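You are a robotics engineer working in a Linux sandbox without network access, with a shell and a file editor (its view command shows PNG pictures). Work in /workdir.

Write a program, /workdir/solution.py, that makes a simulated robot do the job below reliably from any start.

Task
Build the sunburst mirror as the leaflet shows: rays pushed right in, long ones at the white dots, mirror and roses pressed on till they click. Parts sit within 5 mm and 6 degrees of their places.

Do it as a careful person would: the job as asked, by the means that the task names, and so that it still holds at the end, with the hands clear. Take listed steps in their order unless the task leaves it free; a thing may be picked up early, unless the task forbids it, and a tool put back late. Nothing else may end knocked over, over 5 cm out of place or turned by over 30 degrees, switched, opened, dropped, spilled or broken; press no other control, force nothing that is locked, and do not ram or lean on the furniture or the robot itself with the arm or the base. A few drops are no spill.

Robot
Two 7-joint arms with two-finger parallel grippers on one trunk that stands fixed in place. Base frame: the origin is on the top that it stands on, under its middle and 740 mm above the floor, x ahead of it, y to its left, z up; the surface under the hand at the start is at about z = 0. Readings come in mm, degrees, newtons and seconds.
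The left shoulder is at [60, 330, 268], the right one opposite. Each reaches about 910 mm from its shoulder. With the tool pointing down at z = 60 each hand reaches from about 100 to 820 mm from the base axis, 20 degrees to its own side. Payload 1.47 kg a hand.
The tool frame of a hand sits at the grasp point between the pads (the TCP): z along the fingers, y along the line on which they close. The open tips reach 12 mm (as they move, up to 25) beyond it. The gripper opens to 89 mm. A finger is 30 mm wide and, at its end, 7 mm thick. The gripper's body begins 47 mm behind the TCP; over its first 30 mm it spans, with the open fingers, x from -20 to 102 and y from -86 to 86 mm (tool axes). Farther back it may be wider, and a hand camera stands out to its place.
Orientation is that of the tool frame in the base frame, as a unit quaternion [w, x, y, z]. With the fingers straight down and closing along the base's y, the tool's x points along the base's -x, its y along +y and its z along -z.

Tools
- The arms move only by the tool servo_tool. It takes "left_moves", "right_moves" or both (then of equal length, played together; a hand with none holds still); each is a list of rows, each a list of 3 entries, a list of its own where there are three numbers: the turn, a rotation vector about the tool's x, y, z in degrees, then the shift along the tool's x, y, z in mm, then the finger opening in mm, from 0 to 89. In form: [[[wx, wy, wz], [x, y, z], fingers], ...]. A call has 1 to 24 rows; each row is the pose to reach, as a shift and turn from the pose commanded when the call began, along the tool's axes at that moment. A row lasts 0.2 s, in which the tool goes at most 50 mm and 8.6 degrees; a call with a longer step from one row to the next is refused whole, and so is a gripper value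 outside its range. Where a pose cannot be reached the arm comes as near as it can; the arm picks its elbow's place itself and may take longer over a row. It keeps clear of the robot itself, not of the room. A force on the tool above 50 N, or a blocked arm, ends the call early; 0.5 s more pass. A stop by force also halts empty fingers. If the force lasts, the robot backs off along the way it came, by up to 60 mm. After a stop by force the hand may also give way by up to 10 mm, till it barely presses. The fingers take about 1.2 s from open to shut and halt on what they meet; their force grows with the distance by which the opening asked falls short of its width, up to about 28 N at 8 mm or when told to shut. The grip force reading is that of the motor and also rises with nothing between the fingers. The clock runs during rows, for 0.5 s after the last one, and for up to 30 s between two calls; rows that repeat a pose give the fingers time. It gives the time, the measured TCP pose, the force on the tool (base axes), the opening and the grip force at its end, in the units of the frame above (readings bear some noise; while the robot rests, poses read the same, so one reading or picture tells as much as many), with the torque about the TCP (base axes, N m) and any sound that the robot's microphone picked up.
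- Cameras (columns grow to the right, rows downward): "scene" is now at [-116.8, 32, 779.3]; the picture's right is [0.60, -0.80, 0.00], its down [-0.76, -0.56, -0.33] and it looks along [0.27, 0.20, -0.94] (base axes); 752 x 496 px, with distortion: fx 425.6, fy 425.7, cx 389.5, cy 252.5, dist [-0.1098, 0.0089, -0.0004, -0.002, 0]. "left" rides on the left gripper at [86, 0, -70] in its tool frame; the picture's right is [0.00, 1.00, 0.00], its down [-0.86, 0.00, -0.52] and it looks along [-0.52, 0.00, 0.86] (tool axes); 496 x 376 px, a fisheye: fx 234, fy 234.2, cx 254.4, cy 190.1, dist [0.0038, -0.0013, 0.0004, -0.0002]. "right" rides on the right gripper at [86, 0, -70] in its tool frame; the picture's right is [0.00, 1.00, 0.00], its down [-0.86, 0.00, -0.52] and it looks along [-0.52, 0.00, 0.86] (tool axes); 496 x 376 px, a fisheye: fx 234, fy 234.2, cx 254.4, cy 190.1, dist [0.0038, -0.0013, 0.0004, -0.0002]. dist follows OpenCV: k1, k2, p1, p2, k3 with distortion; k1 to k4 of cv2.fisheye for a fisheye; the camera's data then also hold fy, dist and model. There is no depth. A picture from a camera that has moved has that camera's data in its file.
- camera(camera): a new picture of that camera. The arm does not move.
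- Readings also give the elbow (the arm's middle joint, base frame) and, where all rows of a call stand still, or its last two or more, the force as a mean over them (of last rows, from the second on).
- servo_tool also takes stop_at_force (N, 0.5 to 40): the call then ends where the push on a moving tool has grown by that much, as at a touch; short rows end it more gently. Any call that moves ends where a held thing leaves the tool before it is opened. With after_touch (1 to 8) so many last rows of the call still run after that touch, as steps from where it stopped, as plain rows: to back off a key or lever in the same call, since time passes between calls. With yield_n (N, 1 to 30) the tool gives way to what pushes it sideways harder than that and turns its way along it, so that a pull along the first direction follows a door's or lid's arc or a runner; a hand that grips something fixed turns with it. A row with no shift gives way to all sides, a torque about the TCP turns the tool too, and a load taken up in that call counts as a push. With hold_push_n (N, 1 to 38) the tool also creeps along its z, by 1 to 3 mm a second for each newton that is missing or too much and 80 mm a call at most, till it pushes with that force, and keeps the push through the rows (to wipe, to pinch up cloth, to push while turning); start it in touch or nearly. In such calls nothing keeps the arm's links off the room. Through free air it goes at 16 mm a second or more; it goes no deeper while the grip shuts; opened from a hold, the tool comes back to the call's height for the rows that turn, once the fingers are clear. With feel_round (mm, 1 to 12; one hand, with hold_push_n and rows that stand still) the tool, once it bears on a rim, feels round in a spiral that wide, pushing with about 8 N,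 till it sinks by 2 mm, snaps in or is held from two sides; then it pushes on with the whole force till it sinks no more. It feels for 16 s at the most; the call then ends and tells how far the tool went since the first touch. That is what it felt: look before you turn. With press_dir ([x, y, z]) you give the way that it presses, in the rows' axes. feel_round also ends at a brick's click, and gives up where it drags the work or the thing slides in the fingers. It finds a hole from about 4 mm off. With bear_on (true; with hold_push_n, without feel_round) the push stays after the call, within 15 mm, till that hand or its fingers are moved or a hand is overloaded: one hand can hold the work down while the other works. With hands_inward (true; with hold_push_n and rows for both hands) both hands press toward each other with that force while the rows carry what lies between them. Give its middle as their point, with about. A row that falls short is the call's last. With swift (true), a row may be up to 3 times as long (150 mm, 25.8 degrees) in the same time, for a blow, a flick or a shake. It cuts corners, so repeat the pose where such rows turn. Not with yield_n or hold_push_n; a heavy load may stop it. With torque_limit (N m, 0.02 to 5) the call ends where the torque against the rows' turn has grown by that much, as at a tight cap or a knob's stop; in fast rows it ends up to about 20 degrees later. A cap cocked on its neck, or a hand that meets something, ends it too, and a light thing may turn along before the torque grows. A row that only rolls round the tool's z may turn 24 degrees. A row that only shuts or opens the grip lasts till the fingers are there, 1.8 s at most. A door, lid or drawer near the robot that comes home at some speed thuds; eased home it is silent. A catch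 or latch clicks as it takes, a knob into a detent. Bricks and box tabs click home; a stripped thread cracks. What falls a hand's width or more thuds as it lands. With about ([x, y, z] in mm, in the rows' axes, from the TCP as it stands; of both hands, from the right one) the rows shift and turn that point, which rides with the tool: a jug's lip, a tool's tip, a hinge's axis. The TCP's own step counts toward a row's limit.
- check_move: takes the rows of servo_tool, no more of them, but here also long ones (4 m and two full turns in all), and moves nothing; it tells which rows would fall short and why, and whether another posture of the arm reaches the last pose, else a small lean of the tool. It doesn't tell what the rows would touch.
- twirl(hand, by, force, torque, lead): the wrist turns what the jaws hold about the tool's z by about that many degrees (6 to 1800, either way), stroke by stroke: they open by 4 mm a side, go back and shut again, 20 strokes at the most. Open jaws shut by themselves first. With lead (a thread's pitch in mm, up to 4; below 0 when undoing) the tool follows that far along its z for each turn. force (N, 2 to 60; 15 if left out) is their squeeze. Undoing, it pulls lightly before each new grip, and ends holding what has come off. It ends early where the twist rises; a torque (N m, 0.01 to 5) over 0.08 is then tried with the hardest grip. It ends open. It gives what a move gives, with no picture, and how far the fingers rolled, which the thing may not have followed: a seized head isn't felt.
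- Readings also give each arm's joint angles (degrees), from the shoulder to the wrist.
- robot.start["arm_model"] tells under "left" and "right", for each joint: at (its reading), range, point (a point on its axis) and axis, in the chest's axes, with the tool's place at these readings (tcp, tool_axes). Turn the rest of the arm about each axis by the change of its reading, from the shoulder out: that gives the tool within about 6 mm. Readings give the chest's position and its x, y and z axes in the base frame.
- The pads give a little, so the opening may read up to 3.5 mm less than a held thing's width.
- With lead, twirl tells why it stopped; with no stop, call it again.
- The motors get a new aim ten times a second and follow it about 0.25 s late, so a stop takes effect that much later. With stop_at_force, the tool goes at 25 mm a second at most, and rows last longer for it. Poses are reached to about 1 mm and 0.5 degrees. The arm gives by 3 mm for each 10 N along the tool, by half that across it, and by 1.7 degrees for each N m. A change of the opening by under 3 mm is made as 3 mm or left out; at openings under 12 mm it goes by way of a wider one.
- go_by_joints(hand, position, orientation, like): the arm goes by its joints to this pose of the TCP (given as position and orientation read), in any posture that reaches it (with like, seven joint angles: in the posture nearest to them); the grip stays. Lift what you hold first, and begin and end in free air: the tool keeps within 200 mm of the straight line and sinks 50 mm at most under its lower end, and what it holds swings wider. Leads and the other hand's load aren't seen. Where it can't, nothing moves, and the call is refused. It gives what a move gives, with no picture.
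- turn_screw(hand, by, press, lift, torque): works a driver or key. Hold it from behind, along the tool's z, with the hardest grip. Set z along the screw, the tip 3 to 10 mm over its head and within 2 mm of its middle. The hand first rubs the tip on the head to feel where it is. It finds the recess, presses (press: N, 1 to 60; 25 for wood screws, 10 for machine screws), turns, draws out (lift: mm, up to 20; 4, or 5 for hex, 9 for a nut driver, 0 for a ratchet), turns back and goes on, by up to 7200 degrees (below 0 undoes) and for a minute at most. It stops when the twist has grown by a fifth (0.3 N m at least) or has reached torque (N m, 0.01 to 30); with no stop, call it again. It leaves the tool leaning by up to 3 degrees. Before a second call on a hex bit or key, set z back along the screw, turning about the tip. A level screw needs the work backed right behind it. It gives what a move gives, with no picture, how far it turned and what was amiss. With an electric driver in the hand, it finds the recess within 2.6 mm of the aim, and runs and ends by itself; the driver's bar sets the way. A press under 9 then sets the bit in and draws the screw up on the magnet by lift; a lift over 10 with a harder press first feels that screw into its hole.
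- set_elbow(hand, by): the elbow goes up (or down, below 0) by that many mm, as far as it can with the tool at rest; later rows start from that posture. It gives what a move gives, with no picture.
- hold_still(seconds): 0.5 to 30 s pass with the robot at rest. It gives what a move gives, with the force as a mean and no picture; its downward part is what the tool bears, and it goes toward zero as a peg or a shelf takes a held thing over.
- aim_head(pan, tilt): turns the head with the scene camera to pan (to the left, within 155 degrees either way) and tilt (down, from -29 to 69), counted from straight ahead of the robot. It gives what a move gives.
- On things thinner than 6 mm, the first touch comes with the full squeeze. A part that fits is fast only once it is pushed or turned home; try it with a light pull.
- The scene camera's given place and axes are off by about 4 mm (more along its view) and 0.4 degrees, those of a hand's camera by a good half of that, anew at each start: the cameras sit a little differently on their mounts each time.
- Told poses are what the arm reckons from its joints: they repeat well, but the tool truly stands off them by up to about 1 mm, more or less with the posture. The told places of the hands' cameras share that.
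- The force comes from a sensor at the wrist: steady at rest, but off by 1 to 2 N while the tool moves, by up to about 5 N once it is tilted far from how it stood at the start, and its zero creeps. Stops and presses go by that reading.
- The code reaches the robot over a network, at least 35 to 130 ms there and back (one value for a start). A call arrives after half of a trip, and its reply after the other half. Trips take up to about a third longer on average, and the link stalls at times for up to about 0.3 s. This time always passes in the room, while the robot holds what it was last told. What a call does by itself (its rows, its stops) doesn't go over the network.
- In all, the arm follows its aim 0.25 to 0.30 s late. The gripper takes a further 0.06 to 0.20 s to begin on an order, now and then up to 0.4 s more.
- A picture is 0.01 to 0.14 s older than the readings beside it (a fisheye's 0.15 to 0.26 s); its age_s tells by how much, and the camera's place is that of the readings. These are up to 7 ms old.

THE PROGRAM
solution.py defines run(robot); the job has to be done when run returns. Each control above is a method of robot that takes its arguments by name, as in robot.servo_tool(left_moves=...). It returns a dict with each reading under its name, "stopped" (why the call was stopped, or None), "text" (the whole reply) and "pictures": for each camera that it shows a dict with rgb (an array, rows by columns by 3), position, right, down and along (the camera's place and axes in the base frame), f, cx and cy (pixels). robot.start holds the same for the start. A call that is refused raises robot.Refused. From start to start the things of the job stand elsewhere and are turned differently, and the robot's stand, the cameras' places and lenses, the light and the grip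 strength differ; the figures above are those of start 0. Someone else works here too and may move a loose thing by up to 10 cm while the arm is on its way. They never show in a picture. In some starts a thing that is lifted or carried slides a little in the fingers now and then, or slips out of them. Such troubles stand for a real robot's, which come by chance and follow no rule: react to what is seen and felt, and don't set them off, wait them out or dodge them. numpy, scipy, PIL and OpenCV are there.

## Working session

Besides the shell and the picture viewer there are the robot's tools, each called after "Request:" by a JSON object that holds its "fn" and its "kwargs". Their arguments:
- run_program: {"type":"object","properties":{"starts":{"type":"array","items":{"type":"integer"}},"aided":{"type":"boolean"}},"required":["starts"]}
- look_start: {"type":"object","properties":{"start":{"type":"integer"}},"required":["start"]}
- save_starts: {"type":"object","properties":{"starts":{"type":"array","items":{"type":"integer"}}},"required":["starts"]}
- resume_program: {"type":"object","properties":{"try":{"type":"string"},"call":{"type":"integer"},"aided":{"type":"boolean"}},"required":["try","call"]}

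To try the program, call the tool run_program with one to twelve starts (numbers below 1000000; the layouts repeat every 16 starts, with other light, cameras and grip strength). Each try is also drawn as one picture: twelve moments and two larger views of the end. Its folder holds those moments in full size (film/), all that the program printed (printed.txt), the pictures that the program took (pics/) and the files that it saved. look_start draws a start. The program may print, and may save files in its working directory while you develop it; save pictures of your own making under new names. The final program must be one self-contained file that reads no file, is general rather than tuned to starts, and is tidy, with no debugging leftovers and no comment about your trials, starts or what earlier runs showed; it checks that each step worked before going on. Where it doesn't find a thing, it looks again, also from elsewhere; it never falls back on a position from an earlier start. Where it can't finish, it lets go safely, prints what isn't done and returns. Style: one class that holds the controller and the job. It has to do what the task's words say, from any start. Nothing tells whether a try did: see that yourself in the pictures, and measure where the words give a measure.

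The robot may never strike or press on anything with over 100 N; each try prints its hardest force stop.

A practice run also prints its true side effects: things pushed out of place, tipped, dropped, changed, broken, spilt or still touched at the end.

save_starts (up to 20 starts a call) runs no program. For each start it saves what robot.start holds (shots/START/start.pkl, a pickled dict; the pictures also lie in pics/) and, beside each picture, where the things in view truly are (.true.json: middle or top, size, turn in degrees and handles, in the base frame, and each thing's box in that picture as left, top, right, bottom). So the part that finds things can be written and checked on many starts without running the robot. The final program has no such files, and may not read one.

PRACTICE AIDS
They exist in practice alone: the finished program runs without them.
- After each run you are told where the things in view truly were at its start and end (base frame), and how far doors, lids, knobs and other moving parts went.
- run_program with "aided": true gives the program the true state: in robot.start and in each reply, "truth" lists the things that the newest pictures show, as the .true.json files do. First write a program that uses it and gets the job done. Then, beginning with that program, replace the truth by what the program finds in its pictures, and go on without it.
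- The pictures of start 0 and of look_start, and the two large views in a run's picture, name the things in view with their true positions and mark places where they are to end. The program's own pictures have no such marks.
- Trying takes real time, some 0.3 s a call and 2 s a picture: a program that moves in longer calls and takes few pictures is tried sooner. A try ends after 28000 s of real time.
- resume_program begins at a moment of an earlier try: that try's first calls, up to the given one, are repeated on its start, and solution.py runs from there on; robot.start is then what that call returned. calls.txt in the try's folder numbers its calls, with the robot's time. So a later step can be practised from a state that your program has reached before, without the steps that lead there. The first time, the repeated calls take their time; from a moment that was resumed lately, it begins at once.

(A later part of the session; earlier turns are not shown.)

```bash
        things = np.vstack([things, np.c_[place_balls(other, other_joints, other_balls)[0], other_balls.radius + 22]])
        centres = place_balls(hand, joints, balls)
        near, far, moving = balls.link <= 3, balls.link >= 4, balls.link >= 1
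        apart = balls.link[far] - balls.link[near, None]
        needed = balls.radius[near, None] + (balls.radius + balls.own_gap)[far]
        needed = needed + 21 * ((apart == 3) & (balls.link[far] == 4)) - 1000 * (apart < 3) - 1000 * ((apart == 3) & (balls.link[far] > 4))
        own = (all_distances(centres[:, near], centres[:, far]) - needed).min((1, 2))
        centres, size, arm = centres[:, moving], (balls.radius + balls.gap)[moving], balls.gap[moving] > 10
        ground = np.interp(table_inset(self.scene.table, centres), [-260, -110], [300, 25])
        return np.stack([own, ((all_distances(centres, things[:, :3]) - things[:, 3]).min(2) - size).min(1),
                         (leaflet_distance(self.scene.leaflet, centres) - size).min(1),
                         (self.to_wall(centres) - size).min(1), 3 * (centres[..., 2] - size - ground)[:, arm].min(1),
                         2 * joint_room(np.atleast_2d(joints))], 1)

    # ------------------------------------------------------------ planning and travelling

    def plan_reach(self, hand, path, axes, balls):
        """The best posture at the path's end from which the tool can move all along the path, or None."""
        joints = inverse_kinematics(hand, path[0], axes)
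        spare = np.full((len(joints), 6), 1000.0)
        for i, point in enumerate(path):
            if i and len(joints):
                joints = follow(hand, follow(hand, joints, (path[i - 1] + point) / 2, axes), point, axes)
            if not len(joints):
                return None
            spare = np.minimum(spare, self.clearances(hand, joints, balls))
            cost = 30 * np.exp(-np.maximum(spare, 0) / 16).sum(1) + 0.03 * np.abs(joints[:, [2, 4]]).sum(1)
            cost += 0.015 * np.abs(joints - self.joints(hand)).sum(1) + 20 * (joints[:, 5] < 0)
            keep = [k for k in np.argsort(cost) if spare[k].min() > 0][:12]
            joints, spare, cost = joints[keep], spare[keep], cost[keep]
        return Record(hand=hand, joints=joints[0], cost=cost[0], path=path, axes=axes) if len(joints) else None

    def plan_grasp(self, hand, part, style, slabs, hub=None):
        """A plan to take a part or to put it there; with a hub, to fit it after a look at that hub."""
        pose = grasp_pose(part, style)
        if pose is None:
            return None
        position, axes = pose
        opening = KIT[part.kind].width + 10 if hub else KIT[part.kind].opening
        gap = finger_gap(slabs, position, axes, opening)
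        if gap < 1:
            return None
        path = [position, position + 12 * UP - 62 * axes[:, 2]]
        if hub:
            out = position + 28 * part.axis if part.kind in RAYS else position
            sight = axes @ (-0.26, 0, 0.97)
            eye = hub.at + HUB_TOP * UP + sight * (position[2] + 135) / sight[2]
            path = [position, out, out + 76 * UP, eye - axes @ CAMERA_AT]
        load = part_balls(part)
        load[:, :3] = (load[:, :3] - position) @ axes
        plan = self.plan_reach(hand, path, axes, arm_balls(hand, opening if hub else max(opening, 44), load))
        if plan:
            plan.style, plan.cost = style, plan.cost + style.cost + 25 * np.exp(-gap / 3)
        return plan

    def plan_grasps(self, part, slabs, hands=HANDS, hub=None, plain=True):
        """The best plan for each hand and family of grasps that is worth having."""
        plans = {}
        for hand in hands:
            for style in grasp_styles(part.kind):
                key = hand, style.family if plain else None
                if (style.plain or not plain) and (key not in plans or style.cost + 8 < plans[key].cost):
                    plan = self.plan_grasp(hand, part, style, slabs, hub)
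                    if plan and (key not in plans or plan.cost < plans[key].cost):
                        plans[key] = plan
        return plans

    def plan_route(self, hand, goal):
        """Postures that lead to the goal with all clear between them, a load kept low and over the table."""
        start, other = self.joints(hand), self.joints(HANDS[hand == "left"])
        load = self.held.balls if self.held and self.held.hand == hand else ()
        balls = arm_balls(hand, max(self.width(hand), self.opening[hand]), load)

        def spare(joints, ceiling):
            centres = place_balls(hand, joints, balls)
            limits = [(centres[..., 2] - balls.radius)[:, balls.link == 6].min(1) - SAFE_Z + 15]
            if len(load):
                middle = centres[:, -len(load):].mean(1)
                limits += [ceiling - middle[:, 2], table_inset(self.scene.table, middle) / 3]
            return np.column_stack([self.clearances(hand, joints, balls, other), *limits])

        for spread, margin, ceiling in ((0, 15, 170), (20, 15, 170), (40, 15, 220), (60, 8, 400), (80, 2, 900), (80, 0, 900)):
            ends = spare(np.array([start, goal]), ceiling)

            def clear(joints):
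                away = np.abs(joints[:, None] - [start, goal]).max(2)
                wanted = np.minimum(margin, (ends - 3 + 0.15 * away[..., None]).min(1))
                return (spare(joints, ceiling) >= wanted).all(1)

            nodes = np.array([start, goal])
            if spread:
                vias = start + self.random.uniform(-0.1, 1.1, (900, 1)) * (goal - start) + self.random.normal(0, spread, (900, 7))
                vias[::3] = np.where(self.random.random((300, 7)) < 0.5, start, goal) + self.random.normal(0, spread / 4, (300, 7))
                origins, frames = forward_kinematics(hand, vias[:600])
                level = np.c_[origins[:, -1, :2], self.random.uniform(115, min(ceiling, 450), 600)]
                vias[:600] = follow(hand, vias[:600], level, tool_down(yaw_of(frames[:, -1, :, 0])))
                nodes = np.vstack([nodes, self.random.permutation(vias[clear(vias)])[:160]])
            lengths = norm(nodes[:, None] - nodes) + 30
            checked = set()
            for _ in range(700):
                before = dijkstra(lengths, indices=1, return_predecessors=True)[1]
                route = [0]
                while route[-1] != 1 and before[0] >= 0:
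                    route.append(before[route[-1]])
                if len(route) == 1:
                    break
                for a, b in (leg for leg in zip(route, route[1:]) if leg not in checked):
                    if not clear(np.linspace(nodes[a], nodes[b], int(lengths[a, b] / 4))).all():
                        lengths[a, b] = lengths[b, a] = np.inf
                        break
                    checked.add((a, b))
                else:
                    return nodes[route[1:]]
        raise RuntimeError(f"the {hand} arm has no clear way")

    def swing(self, hand, goal):
        """Turns the joints straight to the goal, in pieces short enough for go_by_joints."""
        start = self.joints(hand)
        origins, frames = forward_kinematics(hand, np.linspace(start, goal, 15))
        track = origins[:, -1]
        if segment_distance(track, track[0], track[-1]).max() > 120 or track[:, 2].min() < track[[0, -1], 2].min() - 30:
            self.swing(hand, (start + goal) / 2)
            self.swing(hand, goal)
        elif self.call("go_by_joints", hand=hand, position=track[-1].tolist(), like=goal.tolist(),
                       orientation=np.roll(Rotation.from_matrix(frames[-1, -1]).as_quat(), 1).tolist()):
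            raise RuntimeError(f"the {hand} arm was stopped")

    def travel(self, hand, goal):
        """Brings an arm into a posture, after the other has made room."""
        for arm, joints in ((HANDS[hand == "left"], PARKED), (hand, goal)):
            if np.abs(self.joints(arm) - joints).max() > (6 if joints is PARKED else 0.3):
                for via in self.plan_route(arm, joints):
                    self.swing(arm, via)

    def view_from_above(self, target, height, hands=HANDS, yaw=None, aside=0.0):
        """A hand's picture of a point from that height, the camera toward yaw if it can be; or None."""
        plans = []
        for lean in (0, 20, 40):
            for hand in hands:
                outward = turn(2, yaw_of(target - SHOULDER[hand]))
                for spin in range(-180, 180, 30):
                    axes = outward @ turn(1, -lean) @ outward.T @ tool_down((yaw or 0) + spin)
                    sight = axes @ (-0.4, aside, 0.92)
                    eye = target + sight * height / min(sight[2], -0.7)
                    plan = self.plan_reach(hand, [eye - axes @ CAMERA_AT], axes, arm_balls(hand, 89))
                    if plan and plan.path[0][2] > SAFE_Z + 45 and sight[2] < -0.65:
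                        plan.cost += 0.3 * abs(spin) * (yaw is not None)
                        plans.append(plan)
            if plans:
                plan = min(plans, key=lambda plan: plan.cost)
                self.travel(plan.hand, plan.joints)
                self.set_fingers(plan.hand, 89)
                return self.look(plan.hand)
        return None

    # ------------------------------------------------------------ finding things

    def survey(self, offset):
        """Pictures of the whole table from both hands, held high, and from the head."""
        views = []
        for hand in HANDS:
            for azimuth in np.arange(-135, 40, 42) + offset:
                posture = SURVEYING + azimuth * np.eye(7)[0]
                (self.travel if self.scene else self.swing)(hand, posture)
                self.set_fingers(hand, 89)
                views.append(self.look(hand))
            (self.travel if self.scene else self.swing)(hand, PARKED)
        for pan in (-75, 0, 75):
            self.call("aim_head", pan=pan + 2 * offset, tilt=68)
            views.append(self.look("scene"))
        return views

    def explore(self):
        """Finds the table, the leaflet, the parts, their racks and whatever else stands about."""
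        for hand in HANDS:
            self.move(hand, at_height(self.position(hand), 400), pace=40)
            self.swing(hand, PARKED)
        views = self.survey(0)
        table = find_table([view for view in views if view.fisheye])
        self.scene = Record(table=table, leaflet=find_leaflet(table), racks=[], tall=[])
        self.take_stock(views)
        self.scene.racks = find_racks(table, self.loose)
        self.scene.tall = find_tall_things(views, table, self.scene.leaflet, self.slabs())

    def is_fitted(self, view, seen):
        """Whether a sighting is of a part that sits on the hub."""
        for place in self.places:
            if place.filled and place.kind == seen.kind:
                part = self.seated(place)
                if seen.kind in RAYS:
                    if seen.axis @ part.axis > 0.99 and segment_distance(seen.at, part.at, part.at + 12 * part.axis) < 14:
                        return True
                elif norm((along_sight(view, part.at + 19 * UP, 19) - seen.at)[:2]) < 22:
                    return True
        return False

    def take_stock(self, views):
        """Lists the hub and the loose parts from these views, and from new ones while any is missing."""
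        for offset in (14, -14, None):
            found, missing = [], []
            for kind, count in COUNTS.items():
                count -= sum(place.filled for place in self.places if place.kind == kind)
                parts = merge_sightings([seen for view in views for seen in (spot(view, self.scene, kind) if count else [])
                                         if not self.is_fitted(view, seen)])
                found += parts[:count]
                missing += [kind] * (count - len(parts))
            if not missing or offset is None:
                break
            views = views + self.survey(offset)
        if "hub" in missing and not self.hub:
            raise RuntimeError("the hub was not found")
        self.hub = self.hub if "hub" in missing or self.hub and norm(found[0].at - self.hub.at) < 12 else found[0]
        self.loose = [part for part in found if part.kind != "hub"]

    def calibrate(self, hand):
        """Finds how this hand's camera sits on its mount, from views all round the hub."""
        views, hubs = [], []
        for yaw, height, aside in ((-135, 170, 0.0), (-45, 260, 0.3), (45, 170, 0.0), (135, 260, -0.3), (135, 170, 0.3)):
            view = self.view_from_above(self.hub.at + HUB_TOP * UP, height, [hand], yaw_of(self.hub.at - SHOULDER[hand]) + yaw, aside)
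            hub = view and measure_hub(view, self.scene, self.hub.yaw)
            if hub:
                if hubs and norm(hub.at - hubs[0].at) > 15:
                    raise RuntimeError("the hub has moved")
                views.append(view)
                hubs.append(hub)
        if len(views) >= 3:
            self.mounts[hand] = fit_mount(views, hubs)
            self.see_hub(remount(views[-1], self.mounts[hand]))

    def see_hub(self, view):
        """Takes the hub's exact place from a view, and tells how far its rim has moved."""
        hub = measure_hub(view, self.scene, self.hub.yaw)
        if not hub:
            raise RuntimeError("the hub is not where it was")
        moved = norm(hub.at - self.hub.at) + abs(np.radians(hub.yaw - self.hub.yaw)) * HUB_RADIUS
        self.hub.at, self.hub.yaw = hub.at, hub.yaw
        return moved

    def see_part(self, view, part):
        """Takes a loose part's exact place from a view, and tells how far it has moved."""
        if part is self.hub:
            return self.see_hub(view)
        seen = min(spot(view, self.scene, part.kind), key=lambda seen: norm(middle_of(seen) - middle_of(part)), default=None)
        if seen and norm((middle_of(seen) - middle_of(part))[:2]) < 24:
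            seen = measure_ray(view, seen) if part.kind in RAYS else measure_round(view, seen)
            if seen:
                moved = max(norm(seen.at - part.at), norm(middle_of(seen) - middle_of(part)))
                vars(part).update(vars(seen))
                return moved
        raise RuntimeError(f"a part ({part.kind}) is not where it was")

    # ------------------------------------------------------------ choosing where to work

    def awkwardness(self, hand, points):
        """A quick guess at the cost of working at these points with the fingers down."""
        reach = norm((points - SHOULDER[hand])[..., :2])
        tall = np.min([leaflet_distance(self.scene.leaflet, points) + 35, self.to_wall(points),
                       segment_distance(points[..., :2], np.array([-75, 0]), np.array([60, 0])) - 30,
                       norm((points - SHOULDER[HANDS[hand == "left"]])[..., :2]) - 90], 0)
        return np.interp(reach, [110, 150, 260, 620, 720, 780], [200, 35, 0, 0, 30, 200]) + np.interp(tall, [35, 70, 140], [200, 25, 0])

    def star_slabs(self, hub):
        """The ground that the rays and the fingers pass over on their way into a hub."""
        slabs = outline(hub)
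        for place in self.places[:12]:
            part, ray = self.seated(place, hub), RAYS[place.kind]
            slabs += [((part.at + start * part.axis)[:2], (part.at + (end + 28) * part.axis)[:2], radius, 0)
                      for start, end, radius in ((0, ray.head_at, ray.head_radius + 2), (ray.grip_at, ray.grip_at, 24))]
        return slabs

    def choose_site(self):
        """The place and turn for the hub at which all rays fit, lie on the table and can be pushed in."""
        table, rays = self.scene.table, [part for part in self.loose if part.kind in RAYS]
        racked = [ray for ray in rays if slab_distance(self.scene.racks, ray.at + RAYS[ray.kind].rails[1] * ray.axis) < 8]
        slabs = self.fixed_slabs() + [slab for ray in racked for slab in outline(ray)]
        room = self.free_room(slabs)
        centres = table.grid[::2, ::2].reshape(-1, 3)
        centres = centres[(room(centres) > 100) & (table_inset(table, centres) > 85)]
        sites = []
        for yaw in range(0, 60, 5):
            star = Record(kind="hub", at=np.zeros(3), yaw=yaw)
            lanes = self.star_slabs(star)
            spare = np.min([room(centres + at_height(point, 0)) - radius for start, end, radius, _ in lanes
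                            for point in np.linspace(start, end, int(norm(end - start) / 22) + 1)], 0)
            at = centres[spare > 5]
            cost = 60 * np.exp(-spare[spare > 5] / 10)
            for part in self.loose:
                cost += 15 * (slab_distance(lanes, middle_of(part) - at) < 40)
            effort = np.zeros(len(at))
            for place in self.places[:12]:
                part, ray = self.seated(place, star), RAYS[place.kind]
                grip = at + part.at + (ray.grip_at + 14) * part.axis
                cost += ray.length / 5 * ramp(table_inset(table, at + part.at + ray.head_at * part.axis), 14, 2)
                cost += 15 * ramp(table_inset(table, grip), 30, -10)
                effort += np.min([self.awkwardness(hand, grip) + self.relay_cost(hand, place.kind) for hand in HANDS], 0)
            sites += [Record(kind="hub", at=at[i], yaw=yaw, cost=cost[i], guess=cost[i] + effort[i]) for i in range(len(at))]
        tried, good = [], []
        for site in sorted(sites, key=lambda site: site.guess):
            if any(norm(site.at - other.at) + 3 * abs(wrap(site.yaw - other.yaw, 60)) < 30 + len(tried) for other in tried):
                continue
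            tried.append(site)
            for place in self.places:
                plans = self.plan_grasps(self.seated(place, site), slabs, hub=site)
                if not plans:
                    break
                site.cost += min(plan.cost + self.relay_cost(plan.hand, place.kind) for plan in plans.values())
            else:
                good.append(site)
            if len(good) == 5 or len(tried) == 60:
                break
        if not good:
            raise RuntimeError("there is no room to build")
        return min(good, key=lambda site: site.cost)

    def relay_cost(self, hand, kind):
        """What it adds that the other hand has to pass this one the parts of a kind."""
        far = [norm((middle_of(part) - SHOULDER[hand])[:2]) > 690 for part in self.loose if part.kind == kind]
        return 14 * np.mean(far) if far else 0

    # ------------------------------------------------------------ taking and putting down

    def take(self, part, plan):
        """Looks at a loose part from just above and picks it up. Gives False if the plan has gone stale."""
        hand, shape = plan.hand, KIT[part.kind]
        self.set_fingers(hand, max(shape.opening, 44))
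        self.travel(hand, plan.joints)
        if self.see_part(self.look(hand), part) > 9 or not grasp_pose(part, plan.style):
            return False
        position, axes = grasp_pose(part, plan.style)
        self.opening[hand] = shape.opening
        self.move(hand, position + 12 * UP - 20 * axes[:, 2], axes=axes, pace=15)
        if self.move(hand, position + 12 * UP, position + 2 * UP, pace=5, stop_at_force=6):
            raise RuntimeError(f"the fingers met something above a part ({part.kind})")
        self.move(hand, position, axes=axes)
        self.set_fingers(hand, 0)
        if abs(self.width(hand) - shape.width) > 2.5 + 0.06 * shape.width:
            raise RuntimeError(f"the fingers missed a part ({part.kind})")
        position, axes = self.position(hand), self.axes(hand)
        balls = part_balls(part)
        balls[:, :3] = (balls[:, :3] - position) @ axes
        self.held = Record(hand=hand, part=part, style=plan.style, balls=balls, axes=axes,
                           at=(part.at - position) @ axes * (1, 0, 1))
        self.loose = [other for other in self.loose if other is not part]
        self.move(hand, position + 12 * UP, position + 12 * UP - 62 * axes[:, 2], pace=16)
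        return True

    def let_go(self, hand):
        """Opens the fingers just clear of what they hold and lifts them away."""
        self.held = None
        self.set_fingers(hand, min(self.width(hand) + 10, 89))
        position = self.position(hand) - 12 * self.axes(hand)[:, 2]
        self.move(hand, position, at_height(position, max(position[2], SAFE_Z + 50)), pace=18)

    def plan_laying(self, laid, turned):
        """A plan to lay the held part down like this, turned so far about the vertical since it was taken."""
        held = self.held
        axes = turn(2, turned) @ held.axes
        if laid.kind in RAYS:
            axes = grasp_pose(laid, Record(spin=held.style.spin, pitch=0, roll=0, slide=0))[1] @ turn(1, held.style.pitch)
        position, opening = laid.at - axes @ held.at, KIT[laid.kind].width + 10
        fingers = finger_balls(opening - 10)
        position = position + max(0.5, 1.5 - (position[2] + fingers[:, :3] @ axes[2] - fingers[:, 3]).min()) * UP
        return self.plan_reach(held.hand, [position, position + 76 * UP], axes, arm_balls(held.hand, opening, held.balls))

    def lay(self, laid, plan):
        part = self.held.part
        self.travel(plan.hand, plan.joints)
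        self.move(plan.hand, plan.path[0] + 30 * UP, axes=plan.axes)
        if not self.move(plan.hand, plan.path[0] + 2 * UP, pace=5, stop_at_force=5):
            self.move(plan.hand, plan.path[0], axes=plan.axes)
        vars(part).update(vars(laid))
        if part is not self.hub:
            self.loose.append(part)
        self.let_go(plan.hand)

    def lay_aside(self, takers):
        """Lays the held part on a free spot, off the star's ground, where one of these hands can take it."""
        part, giver = self.held.part, self.held.hand
        slabs = self.slabs(without=part)
        room = self.free_room(slabs + ([] if part is self.hub else self.star_slabs(self.site)))
        spots = self.scene.table.grid[::4, ::4].reshape(-1, 3)
        spots = spots[(room(spots) > 28) & (table_inset(self.scene.table, spots) > 50)]
        turns = self.random.uniform(-180, 180, len(spots))
        balls = part_balls(part)
        points = spots[:, None] + (balls[:, :3] - middle_of(part)) @ turn(2, turns).transpose(0, 2, 1)
        spare = (np.minimum(room(points), table_inset(self.scene.table, points) - 10) - balls[:, 3]).min(1)
        cost = 60 * np.exp(-spare / 15) + self.awkwardness(giver, spots) + 0.01 * norm(spots - self.site.at)
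        cost += np.min([self.awkwardness(hand, spots) for hand in takers], 0) + 0.01 * norm(spots - self.position(giver))
        options = []
        for i in [i for i in np.argsort(cost) if spare[i] > 8][:80]:
            if part.kind in RAYS:
                ray = RAYS[part.kind]
                axis = heading(yaw_of(part.axis) + turns[i]) + (ray.head_radius - ROD_RADIUS) / ray.head_at * UP
                laid = Record(kind=part.kind, at=at_height(spots[i] - axis * ray.length / 2, ROD_RADIUS), axis=axis / norm(axis))
            else:
                laid = Record(kind=part.kind, at=spots[i], yaw=part.yaw + turns[i])
            plan = self.plan_laying(laid, turns[i])
            retakes = plan and self.plan_grasps(laid, slabs, takers)
            if retakes:
                options.append((cost[i] + plan.cost + min(retake.cost for retake in retakes.values()), laid, plan))
            if len(options) == 6:
                break
        if not options:
            raise RuntimeError(f"there is no spot to lay a part ({part.kind}) down")
        self.lay(*min(options, key=lambda option: option[0])[1:])

    def pass_on(self, part, takers):
        """Takes a part in whatever way it can be had and lays it where one of these hands takes it well."""
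        for _ in range(4):
            plans = self.plan_grasps(part, self.slabs(without=part), plain=False)
            if not plans:
                break
            if self.take(part, min(plans.values(), key=lambda plan: plan.cost)):
                return self.lay_aside(takers)
        raise RuntimeError(f"a part ({part.kind}) is out of reach")

    def fetch(self, parts, goals):
        """Gets one of these parts into a hand in a way that suits one of the goal plans, which it returns."""
        if not goals:
            raise RuntimeError(f"the place for a part ({parts[0].kind}) is out of reach")
        easiest = min(goals.values(), key=lambda goal: goal.cost)
        parts = sorted(parts, key=lambda part: self.awkwardness(easiest.hand, middle_of(part)) + 0.02 * norm(middle_of(part) - self.site.at))
        part, passed = parts[0], False
        for _ in range(6):
            plans = self.plan_grasps(part, self.slabs(without=part), {hand for hand, _ in goals})
            costs = {key: plans[key].cost + goals[key].cost for key in plans if key in goals}
            key = min(costs, key=costs.get, default=None)
            if key is None or not passed and costs[key] > easiest.cost + 75:
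                self.pass_on(part, [easiest.hand])
                passed = True
            elif self.take(part, plans[key]):
                return goals[key]
        raise RuntimeError(f"a part ({part.kind}) could not be taken")

    def set_up_hub(self):
        """Clears the site, carries the hub there and calibrates the hands' cameras on it."""
        self.site = self.site or self.choose_site()
        for hand in HANDS:
            if hand not in self.mounts and norm((self.hub.at - SHOULDER[hand])[:2]) < 620:
                self.calibrate(hand)
        for part in list(self.loose):
            balls = part_balls(part)
            if (slab_distance(self.star_slabs(self.site), balls[:, :3]) - balls[:, 3]).min() < (0 if part.kind in RAYS else 16):
                self.pass_on(part, [min(HANDS, key=lambda hand: self.awkwardness(hand, self.site.at))])
        self.fetch([self.hub], self.plan_grasps(self.site, self.slabs(without=self.hub)))
        options = []
        for yaw in self.site.yaw + np.arange(0, 360, 60):
            laid = Record(kind="hub", at=self.site.at, yaw=yaw)
            options.append((laid, self.plan_laying(laid, yaw - self.hub.yaw)))
        options = [option for option in options if option[1]]
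        if not options:
            raise RuntimeError("the hub's site is out of reach")
        self.lay(*min(options, key=lambda option: option[1].cost))
        for hand in HANDS:
            if hand not in self.mounts:
                self.calibrate(hand)
        self.site = self.hub
E
sed -i 's/^SAFE_Z = 60.0/CAMERA_AT = np.array([86.0, 0, -70])\nSAFE_Z = 60.0/' src/00_head.py
```

```text
(no output)
```

```bash
cd /workdir && ls src dev runs && wc -l src/* && cat src/00_head.py src/10_geometry.py
```

```text
dev:
base.py
build.sh
cam.py
data.py
e1.py
e10.py
e2.py
e3.py
e4.py
e5.py
e6.py
e7.py
e8.py
e9.py
geo.py
h.py
kin.py
mont.py
sol.py
t1.py
t2.py
t3.py
t4.py
t_survey.py
truth.pkl
worlds.pkl

runs:
002_start3
003_start13
004_start13
005_start13
006_start13
007_start4
008_start4
009_start5
010_start0
010_start1
010_start2
010_start3
010_start4
010_start5
010_start6
010_start7
011_start10
011_start11
011_start12
011_start13
011_start14
011_start15
011_start8
011_start9
012_start13

src:
00_head.py
10_geometry.py
20_vision.py
30_class.py
   65 src/00_head.py
  241 src/10_geometry.py
  405 src/20_vision.py
  590 src/30_class.py
 1301 total
"""Builds the sunburst mirror: six long rays, six short rays, the mirror, then three roses.

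The table is surveyed with all three cameras, the hub is carried to a place where the whole star
fits, and each part is then found again close up, fitted and checked. Lengths are in mm and angles
in degrees, in the base frame unless said otherwise.
"""
from types import SimpleNamespace as Record

import cv2
import numpy as np
from scipy import ndimage
from scipy.optimize import least_squares
from scipy.sparse.csgraph import dijkstra
from scipy.spatial.transform import Rotation

HANDS = ("left", "right")
UP = np.array([0.0, 0.0, 1.0])

# The kit.
HUB_RADIUS, HUB_TOP = 66.0, 20.0
DOT_RING, DOT_Z = 60.0, 20.5
PEG_RING, PEG_TOP = 48.0, 33.0
HOLE_Z, HOLE_BOTTOM = 12.3, 44.0
ROD_RADIUS, RACK_Z, RACK_PITCH = 4.0, 18.0, 40.0
SEAT_Z = 23.0
RAYS = {
    "long": Record(length=161.0, rod=136.0, head_at=149.0, head_radius=10.0, grip_at=82.0,
                   rails=(37.0, 121.0), colour="pink", width=8.0, opening=26),
    "short": Record(length=106.0, rod=89.0, head_at=98.0, head_radius=8.0, grip_at=54.0,
                    rails=(25.0, 81.0), colour="white", width=8.0, opening=26),
}
ROUND = {
    "hub": Record(radius=HUB_RADIUS, height=PEG_TOP, waist=24.5, grip_z=46.5, ground=21.5, width=10.0, opening=36),
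    "mirror": Record(radius=29.0, height=11.0, waist=6.0, grip_z=25.0, ground=1.0, width=57.6, opening=72),
    "rose": Record(radius=16.5, height=29.0, waist=20.0, grip_z=27.0, ground=1.0, width=31.5, opening=48),
}
KIT = {**RAYS, **ROUND}
COUNTS = {"hub": 1, "long": 6, "short": 6, "mirror": 1, "rose": 3}
LEAFLET = Record(width=436.0, depth=210.0, ridge=142.0, height=275.0)

# The robot. Link shapes are those of the right arm; the left arm is its mirror image.
SHOULDER = {"left": np.array([60.0, 330.0, 268.0]), "right": np.array([60.0, -330.0, 268.0])}
JOINT_SIGN = {"left": np.array([-1.0, 1, -1, 1, -1, 1, -1]), "right": np.ones(7)}
JOINT_LOW = np.array([-175.0, -116, -175, -3, -175, -95, -175])
JOINT_HIGH = np.array([175.0, 118, 175, 181, 175, 178, 175])
JOINT_OFFSET = np.array([[0, 0, 0], [0, 0, 0], [0, 0, 293], [52.5, 0, 0], [-77.5, 0, 342.5],
                         [0, 0, 0], [-76, 0, 97.0]])
FLANGE_TO_TCP, FINGER_TIP = 150.0, 25.0
LINK_CAPSULES = [
    (0, (0, 0, -250), (0, 0, 0), 48), (0, (0, 30, 0), (0, 50, 0), 48),
    (1, (0, 85, 0), (0, 85, 110), 40), (1, (0, 55, 115), (0, 0, 125), 44),
    (1, (0, 0, 160), (0, 0, 200), 44), (2, (20, 20, -50), (45, 40, -10), 42),
    (2, (52, 0, 0), (52, -65, 0), 42), (3, (-25, -65, 30), (-77, -65, 90), 38),
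    (3, (-77, 0, 100), (-77, 0, 180), 44), (4, (0, -5, -135), (0, -15, -100), 40),
    (4, (0, -60, -80), (0, -60, 0), 34), (5, (0, -10, 0), (0, 20, 0), 42),
    (5, (-76, 0, -5), (-76, 0, 70), 42), (6, (0, 0, -135), (0, 0, -95), 38),
    (6, (0, -28, -72), (0, 28, -72), 30), (6, (50, 0, -82), (88, 0, -76), 22),
    (6, (-42, 0, -92), (-42, 0, -92), 25),
]
MAST_CAPSULES = [((0, 0, 0), (0, 0, 20), 52), ((-75, 0, 70), (60, 0, 70), 30),
                 ((0, 0, 80), (-100, 0, 750), 28), ((-110, 0, 780), (-110, 0, 820), 75)]
SURVEYING = np.array([0.0, -30, 0, 115, 0, 89, 0])
PARKED = np.array([-90.0, -5, 0, 95, 0, 90, 0])
CAMERA_AT = np.array([86.0, 0, -70])
SAFE_Z = 60.0


# ---------------------------------------------------------------- geometry

def norm(vectors):
    return np.linalg.norm(vectors, axis=-1)


def wrap(angle, period=360.0):
    return (angle + period / 2) % period - period / 2


def heading(yaw):
    """Level unit vectors at these angles."""
    yaw = np.radians(yaw)
    return np.stack([np.cos(yaw), np.sin(yaw), np.zeros_like(yaw)], -1)


def yaw_of(vector):
    return np.degrees(np.arctan2(vector[..., 1], vector[..., 0]))


def at_height(point, z):
    return np.array([point[0], point[1], z], float)


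def turn(axis, angle):
    """Rotation matrices about x (0), y (1) or z (2), for any array of angles."""
    angle = np.radians(angle)
    i, j = (axis + 1) % 3, (axis + 2) % 3
    matrix = np.zeros(np.shape(angle) + (3, 3))
    matrix[..., axis, axis] = 1
    matrix[..., i, i] = matrix[..., j, j] = np.cos(angle)
    matrix[..., j, i] = np.sin(angle)
    matrix[..., i, j] = -matrix[..., j, i]
    return matrix


def tool_down(yaw, pitch=0.0, roll=0.0):
    """Tool axes with the fingers down and the camera's side toward yaw, then leaned."""
    return turn(2, yaw) @ turn(0, 180.0) @ turn(1, pitch) @ turn(0, roll)


def segment_distance(points, start, end):
    along = np.subtract(end, start)
    offset = points - start
    share = np.clip(offset @ along / max(along @ along, 1e-9), 0, 1)
    return norm(offset - share[..., None] * along)


def forward_kinematics(hand, joints):
    """Origins and axes of the seven links for each row of joint angles; the last is the tool."""
    angles = np.atleast_2d(joints) * JOINT_SIGN[hand]
    origin, axes = np.tile(SHOULDER[hand], (len(angles), 1)), np.eye(3)
    origins, frames = [], []
    for j in range(7):
        origin = origin + axes @ JOINT_OFFSET[j]
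        axes = axes @ turn(1 if j % 2 else 2, angles[:, j])
        origins.append(origin)
        frames.append(axes)
    origins[-1] = origin + FLANGE_TO_TCP * axes[:, :, 2]
    frames[-1] = axes * [-1, -1, 1]
    return np.stack(origins, 1), np.stack(frames, 1)


def inverse_kinematics(hand, position, axes):
    """All postures that put the tool at this pose, for a sweep of the last joint."""
    q7 = np.arange(-162.0, 163, 6)
    wrist_axes = (axes * [-1, -1, 1]) @ turn(2, -q7)
    wrist = position - FLANGE_TO_TCP * axes[:, 2] - wrist_axes @ JOINT_OFFSET[6]
    back = np.einsum("nji,nj->ni", wrist_axes, SHOULDER[hand] - wrist)
    upper, fore = JOINT_OFFSET[2] + JOINT_OFFSET[3], JOINT_OFFSET[4]
    straight = np.arctan2(upper[0], upper[2]) - np.arctan2(fore[0], fore[2])
    found = []
    with np.errstate(invalid="ignore"):
        bend = (norm(back) ** 2 - upper @ upper - fore @ fore) / (2 * norm(upper) * norm(fore))
        q4 = np.degrees(np.arccos(bend) + straight)
        arm = turn(1, -q4) @ -upper - fore
        spread = np.arccos(arm[:, 2] / np.hypot(back[:, 0], back[:, 2]))
        for wrist_side in (1, -1):
            q6 = np.degrees(np.arctan2(-back[:, 0], back[:, 2]) + wrist_side * spread)
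            q5 = -yaw_of(np.einsum("nij,nj->ni", turn(1, q6), back) * np.sign(arm[:, :1]))
            top = wrist_axes @ turn(1, -q6) @ turn(2, -q5) @ turn(1, -q4)
            for side in (1, -1):
                q1, q3 = yaw_of(side * top[:, :, 2]), yaw_of(side * top[:, 2] * [-1, 1, 0])
                q2 = side * np.degrees(np.arccos(top[:, 2, 2]))
                found.append(np.stack([q1, q2, q3, q4, q5, q6, q7], 1))
        joints = wrap(np.concatenate(found) * JOINT_SIGN[hand])
        return joints[joint_room(joints) > 0]


def joint_room(joints):
    """Degrees to spare before a joint comes near its end or the elbow near straight."""
    room = np.minimum(joints - JOINT_LOW, JOINT_HIGH - joints).min(-1) - 8
    return np.minimum(room, 2 * (joints[..., 3] - 40))


def follow(hand, joints, position, axes):
    """The postures in which a short straight tool move ends: the least change of the joints."""
    for _ in range(2):
        origins, frames = forward_kinematics(hand, joints)
        spin = np.stack([frames[:, j, :, 1 if j % 2 else 2] for j in range(7)], 1)
        spin = spin * JOINT_SIGN[hand][:, None]
        rates = np.concatenate([np.cross(spin, origins[:, -1:] - origins), 200 * spin], 2)
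        twist = Rotation.from_matrix(axes @ frames[:, -1].transpose(0, 2, 1)).as_rotvec()
        error = np.concatenate([position - origins[:, -1], 200 * twist], 1)[..., None]
        step = rates @ np.linalg.solve(rates.transpose(0, 2, 1) @ rates + 9 * np.eye(6), error)
        joints = joints + np.degrees(step[..., 0])
    return joints


def capsule_balls(start, end, radius):
    count = int(np.ceil(norm(np.subtract(end, start)) / 43)) + 1
    return [(*centre, radius) for centre in np.linspace(start, end, count)]


def arm_balls(hand, opening, load=()):
    """Balls that fill an arm and its load, each with its link and the gaps it is to keep."""
    half, drawn = opening / 2, FINGER_TIP - finger_reach(opening)
    fingers = [(0, side * (half + y), z, 17) for side in (1, -1) for y, z in ((-4, 8 - drawn), (4, -22 - drawn), (26, -54))]
    rows = [(link, *ball, 22 if link < 4 else 12, 25) for link, *capsule in LINK_CAPSULES for ball in capsule_balls(*capsule)]
    rows += [(6, *ball, 3, 16) for ball in fingers] + [(6, *ball, 0, 0) for ball in load]
    rows = np.array(rows)
    return Record(link=rows[:, 0].astype(int), centre=rows[:, 1:4] * np.where(rows[:, :1] < 6, [1, JOINT_SIGN[hand][0], 1], 1),
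                  radius=rows[:, 4], gap=rows[:, 5], own_gap=rows[:, 6])


def place_balls(hand, joints, balls):
    origins, frames = forward_kinematics(hand, joints)
    return origins[:, balls.link] + np.einsum("nbij,bj->nbi", frames[:, balls.link], balls.centre)


def all_distances(first, second):
    """Distances between each of the first points and each of the second."""
    square = (first ** 2).sum(-1)[..., None] + (second ** 2).sum(-1)[..., None, :]
    return np.sqrt(np.abs(square - 2 * first @ np.swapaxes(second, -1, -2)))


def finger_reach(opening):
    """How far the finger tips stand beyond the TCP; they draw back as they open."""
    return np.interp(opening, [0, 40, 58, 75, 89], [FINGER_TIP, FINGER_TIP, 23.5, 19.5, 13])


def finger_balls(opening):
    """Balls (x, y, z, radius in the tool frame) that fill the two fingers."""
    half, tip = opening / 2, finger_reach(opening)
    balls = [(x, half + 3.5, tip - 4, 4) for x in (-11.5, -4, 4, 11.5)]
    balls += [(x, half + 6, tip - 23, 6.5) for x in (-9, 0, 9)]
    balls += [(x, half + 8, tip - 45, 10) for x in (-6, 6)] + [(0, half + 26, -54, 18)]
    return np.concatenate([balls, np.multiply(balls, [1, -1, 1, 1])])


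def leaflet_distance(leaflet, points):
    """Distance from the tent-shaped leaflet, below zero inside it."""
    back, side, z = np.moveaxis((points - leaflet.foot) @ turn(2, leaflet.yaw), -1, 0)
    rear = LEAFLET.depth - LEAFLET.ridge
    faces = np.max([(LEAFLET.ridge * z - LEAFLET.height * back) / np.hypot(LEAFLET.ridge, LEAFLET.height),
                    (rear * z + LEAFLET.height * (back - LEAFLET.depth)) / np.hypot(rear, LEAFLET.height),
                    z - LEAFLET.height], 0)
    ends = np.abs(side) - LEAFLET.width / 2
    return np.where(np.minimum(faces, ends) > 0, np.hypot(faces, ends), np.maximum(faces, ends))


def table_inset(table, points):
    """How far points lie inside the table's edges, below zero beyond them."""
    local = ((points - table.centre) @ turn(2, table.yaw))[..., :2]
    return (table.half - np.abs(local)).min(-1)


def outline(part):
    """A part as upright slabs with round ends: (start, end, radius, top), in the plane."""
    if part.kind in ROUND:
        shape, centre = ROUND[part.kind], part.at[:2]
        return [(centre, centre, shape.radius, HUB_TOP if part.kind == "hub" else part.at[2] + shape.height)]
    ray = RAYS[part.kind]
    head = part.at + ray.head_at * part.axis
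    return [(part.at[:2], head[:2], ROD_RADIUS, head[2] + ROD_RADIUS),
            (head[:2], head[:2], ray.head_radius + 1, head[2] + ray.head_radius)]


def slab_distance(slabs, points):
    """Distance in the plane from the nearest slab."""
    distance = np.full(points.shape[:-1], 1000.0)
    for start, end, radius, _ in slabs:
        distance = np.minimum(distance, segment_distance(points[..., :2], start, end) - radius)
    return distance


def finger_gap(slabs, position, axes, opening):
    """The least distance between the fingers and any slab."""
    balls = finger_balls(opening)
    centres = position + balls[:, :3] @ axes.T
    return min([(np.maximum(segment_distance(centres[:, :2], start, end) - radius, centres[:, 2] - top) - balls[:, 3]).min()
                for start, end, radius, top in slabs if segment_distance(position[:2], start, end) < radius + 90], default=50)


def middle_of(part):
    return part.at + part.axis * RAYS[part.kind].length / 2 if part.kind in RAYS else part.at


def part_balls(part):
    """Balls (x, y, z, radius) that fill a part."""
    if part.kind in RAYS:
        ray = RAYS[part.kind]
        rod = [(*(part.at + along * part.axis), 6) for along in np.linspace(5, ray.rod - 15, 5)]
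        return np.array(rod + [(*(part.at + ray.head_at * part.axis), ray.head_radius + 2)])
    if part.kind == "rose":
        return np.array([(*(part.at + 16 * UP), 17)])
    rim = ROUND[part.kind].radius - 9
    return np.array([(*(part.at + 10 * UP + rim * way), 10) for way in heading(np.arange(0, 360, 30 if rim > 30 else 60))])


def grasp_styles(kind):
    """Ways to hold a part. Only plain ones serve for fitting it; those of one family hold it alike."""
    if kind in RAYS:
        styles = [Record(spin=spin, pitch=pitch, roll=roll, slide=slide, family=spin, plain=not (pitch or slide),
                         cost=spin / 180 * 10 + abs(roll) * 0.9 + abs(pitch) * 0.6 + abs(slide) * 0.6)
                  for spin in (0, 180) for pitch in (0, 15, -15, 30, -30) for roll in (0, 10, -10, 20, -20)
                  for slide in (0, 25, -25) if not (slide and roll)]
    else:
        styles = [Record(spin=spin, pitch=pitch, roll=0, slide=0, family=spin % 60 if kind == "hub" else 0,
                         plain=not pitch, cost=abs(pitch) * 0.7)
                  for spin in range(0, 360, 15 if kind == "hub" else 30) for pitch in (0, 14, -14, 28, -28)]
    return sorted(styles, key=lambda style: style.cost)


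def grasp_pose(part, style):
    """The tool's position and axes for holding a part in this style, with the finger tips off the ground."""
    if part.kind in RAYS:
        forward = part.axis * (1 if style.spin else -1)
        axes = tool_down(yaw_of(forward), np.degrees(np.arcsin(forward[2])), style.roll) @ turn(1, style.pitch)
        contact = part.at + (RAYS[part.kind].grip_at + style.slide) * part.axis
        depth, ground, opening = FINGER_TIP - 8, 1.0, 18
    else:
        shape = ROUND[part.kind]
        axes = tool_down(part.yaw + style.spin, style.pitch)
        contact = part.at + shape.waist * UP + 7 * np.sign(style.pitch) * axes[:, 0]
        depth, ground, opening = shape.grip_z - shape.waist, part.at[2] + shape.ground, shape.width
    lowest = (finger_reach(opening) - depth) * -axes[2, 2] + 15 * abs(axes[2, 0]) + (opening / 2 + 7) * abs(axes[2, 1])
    depth += max(ground - (contact[2] - lowest), 0) / -axes[2, 2]
    return (contact - depth * axes[:, 2], axes) if depth <= finger_reach(opening) - 2.5 * (part.kind in RAYS) else None
```

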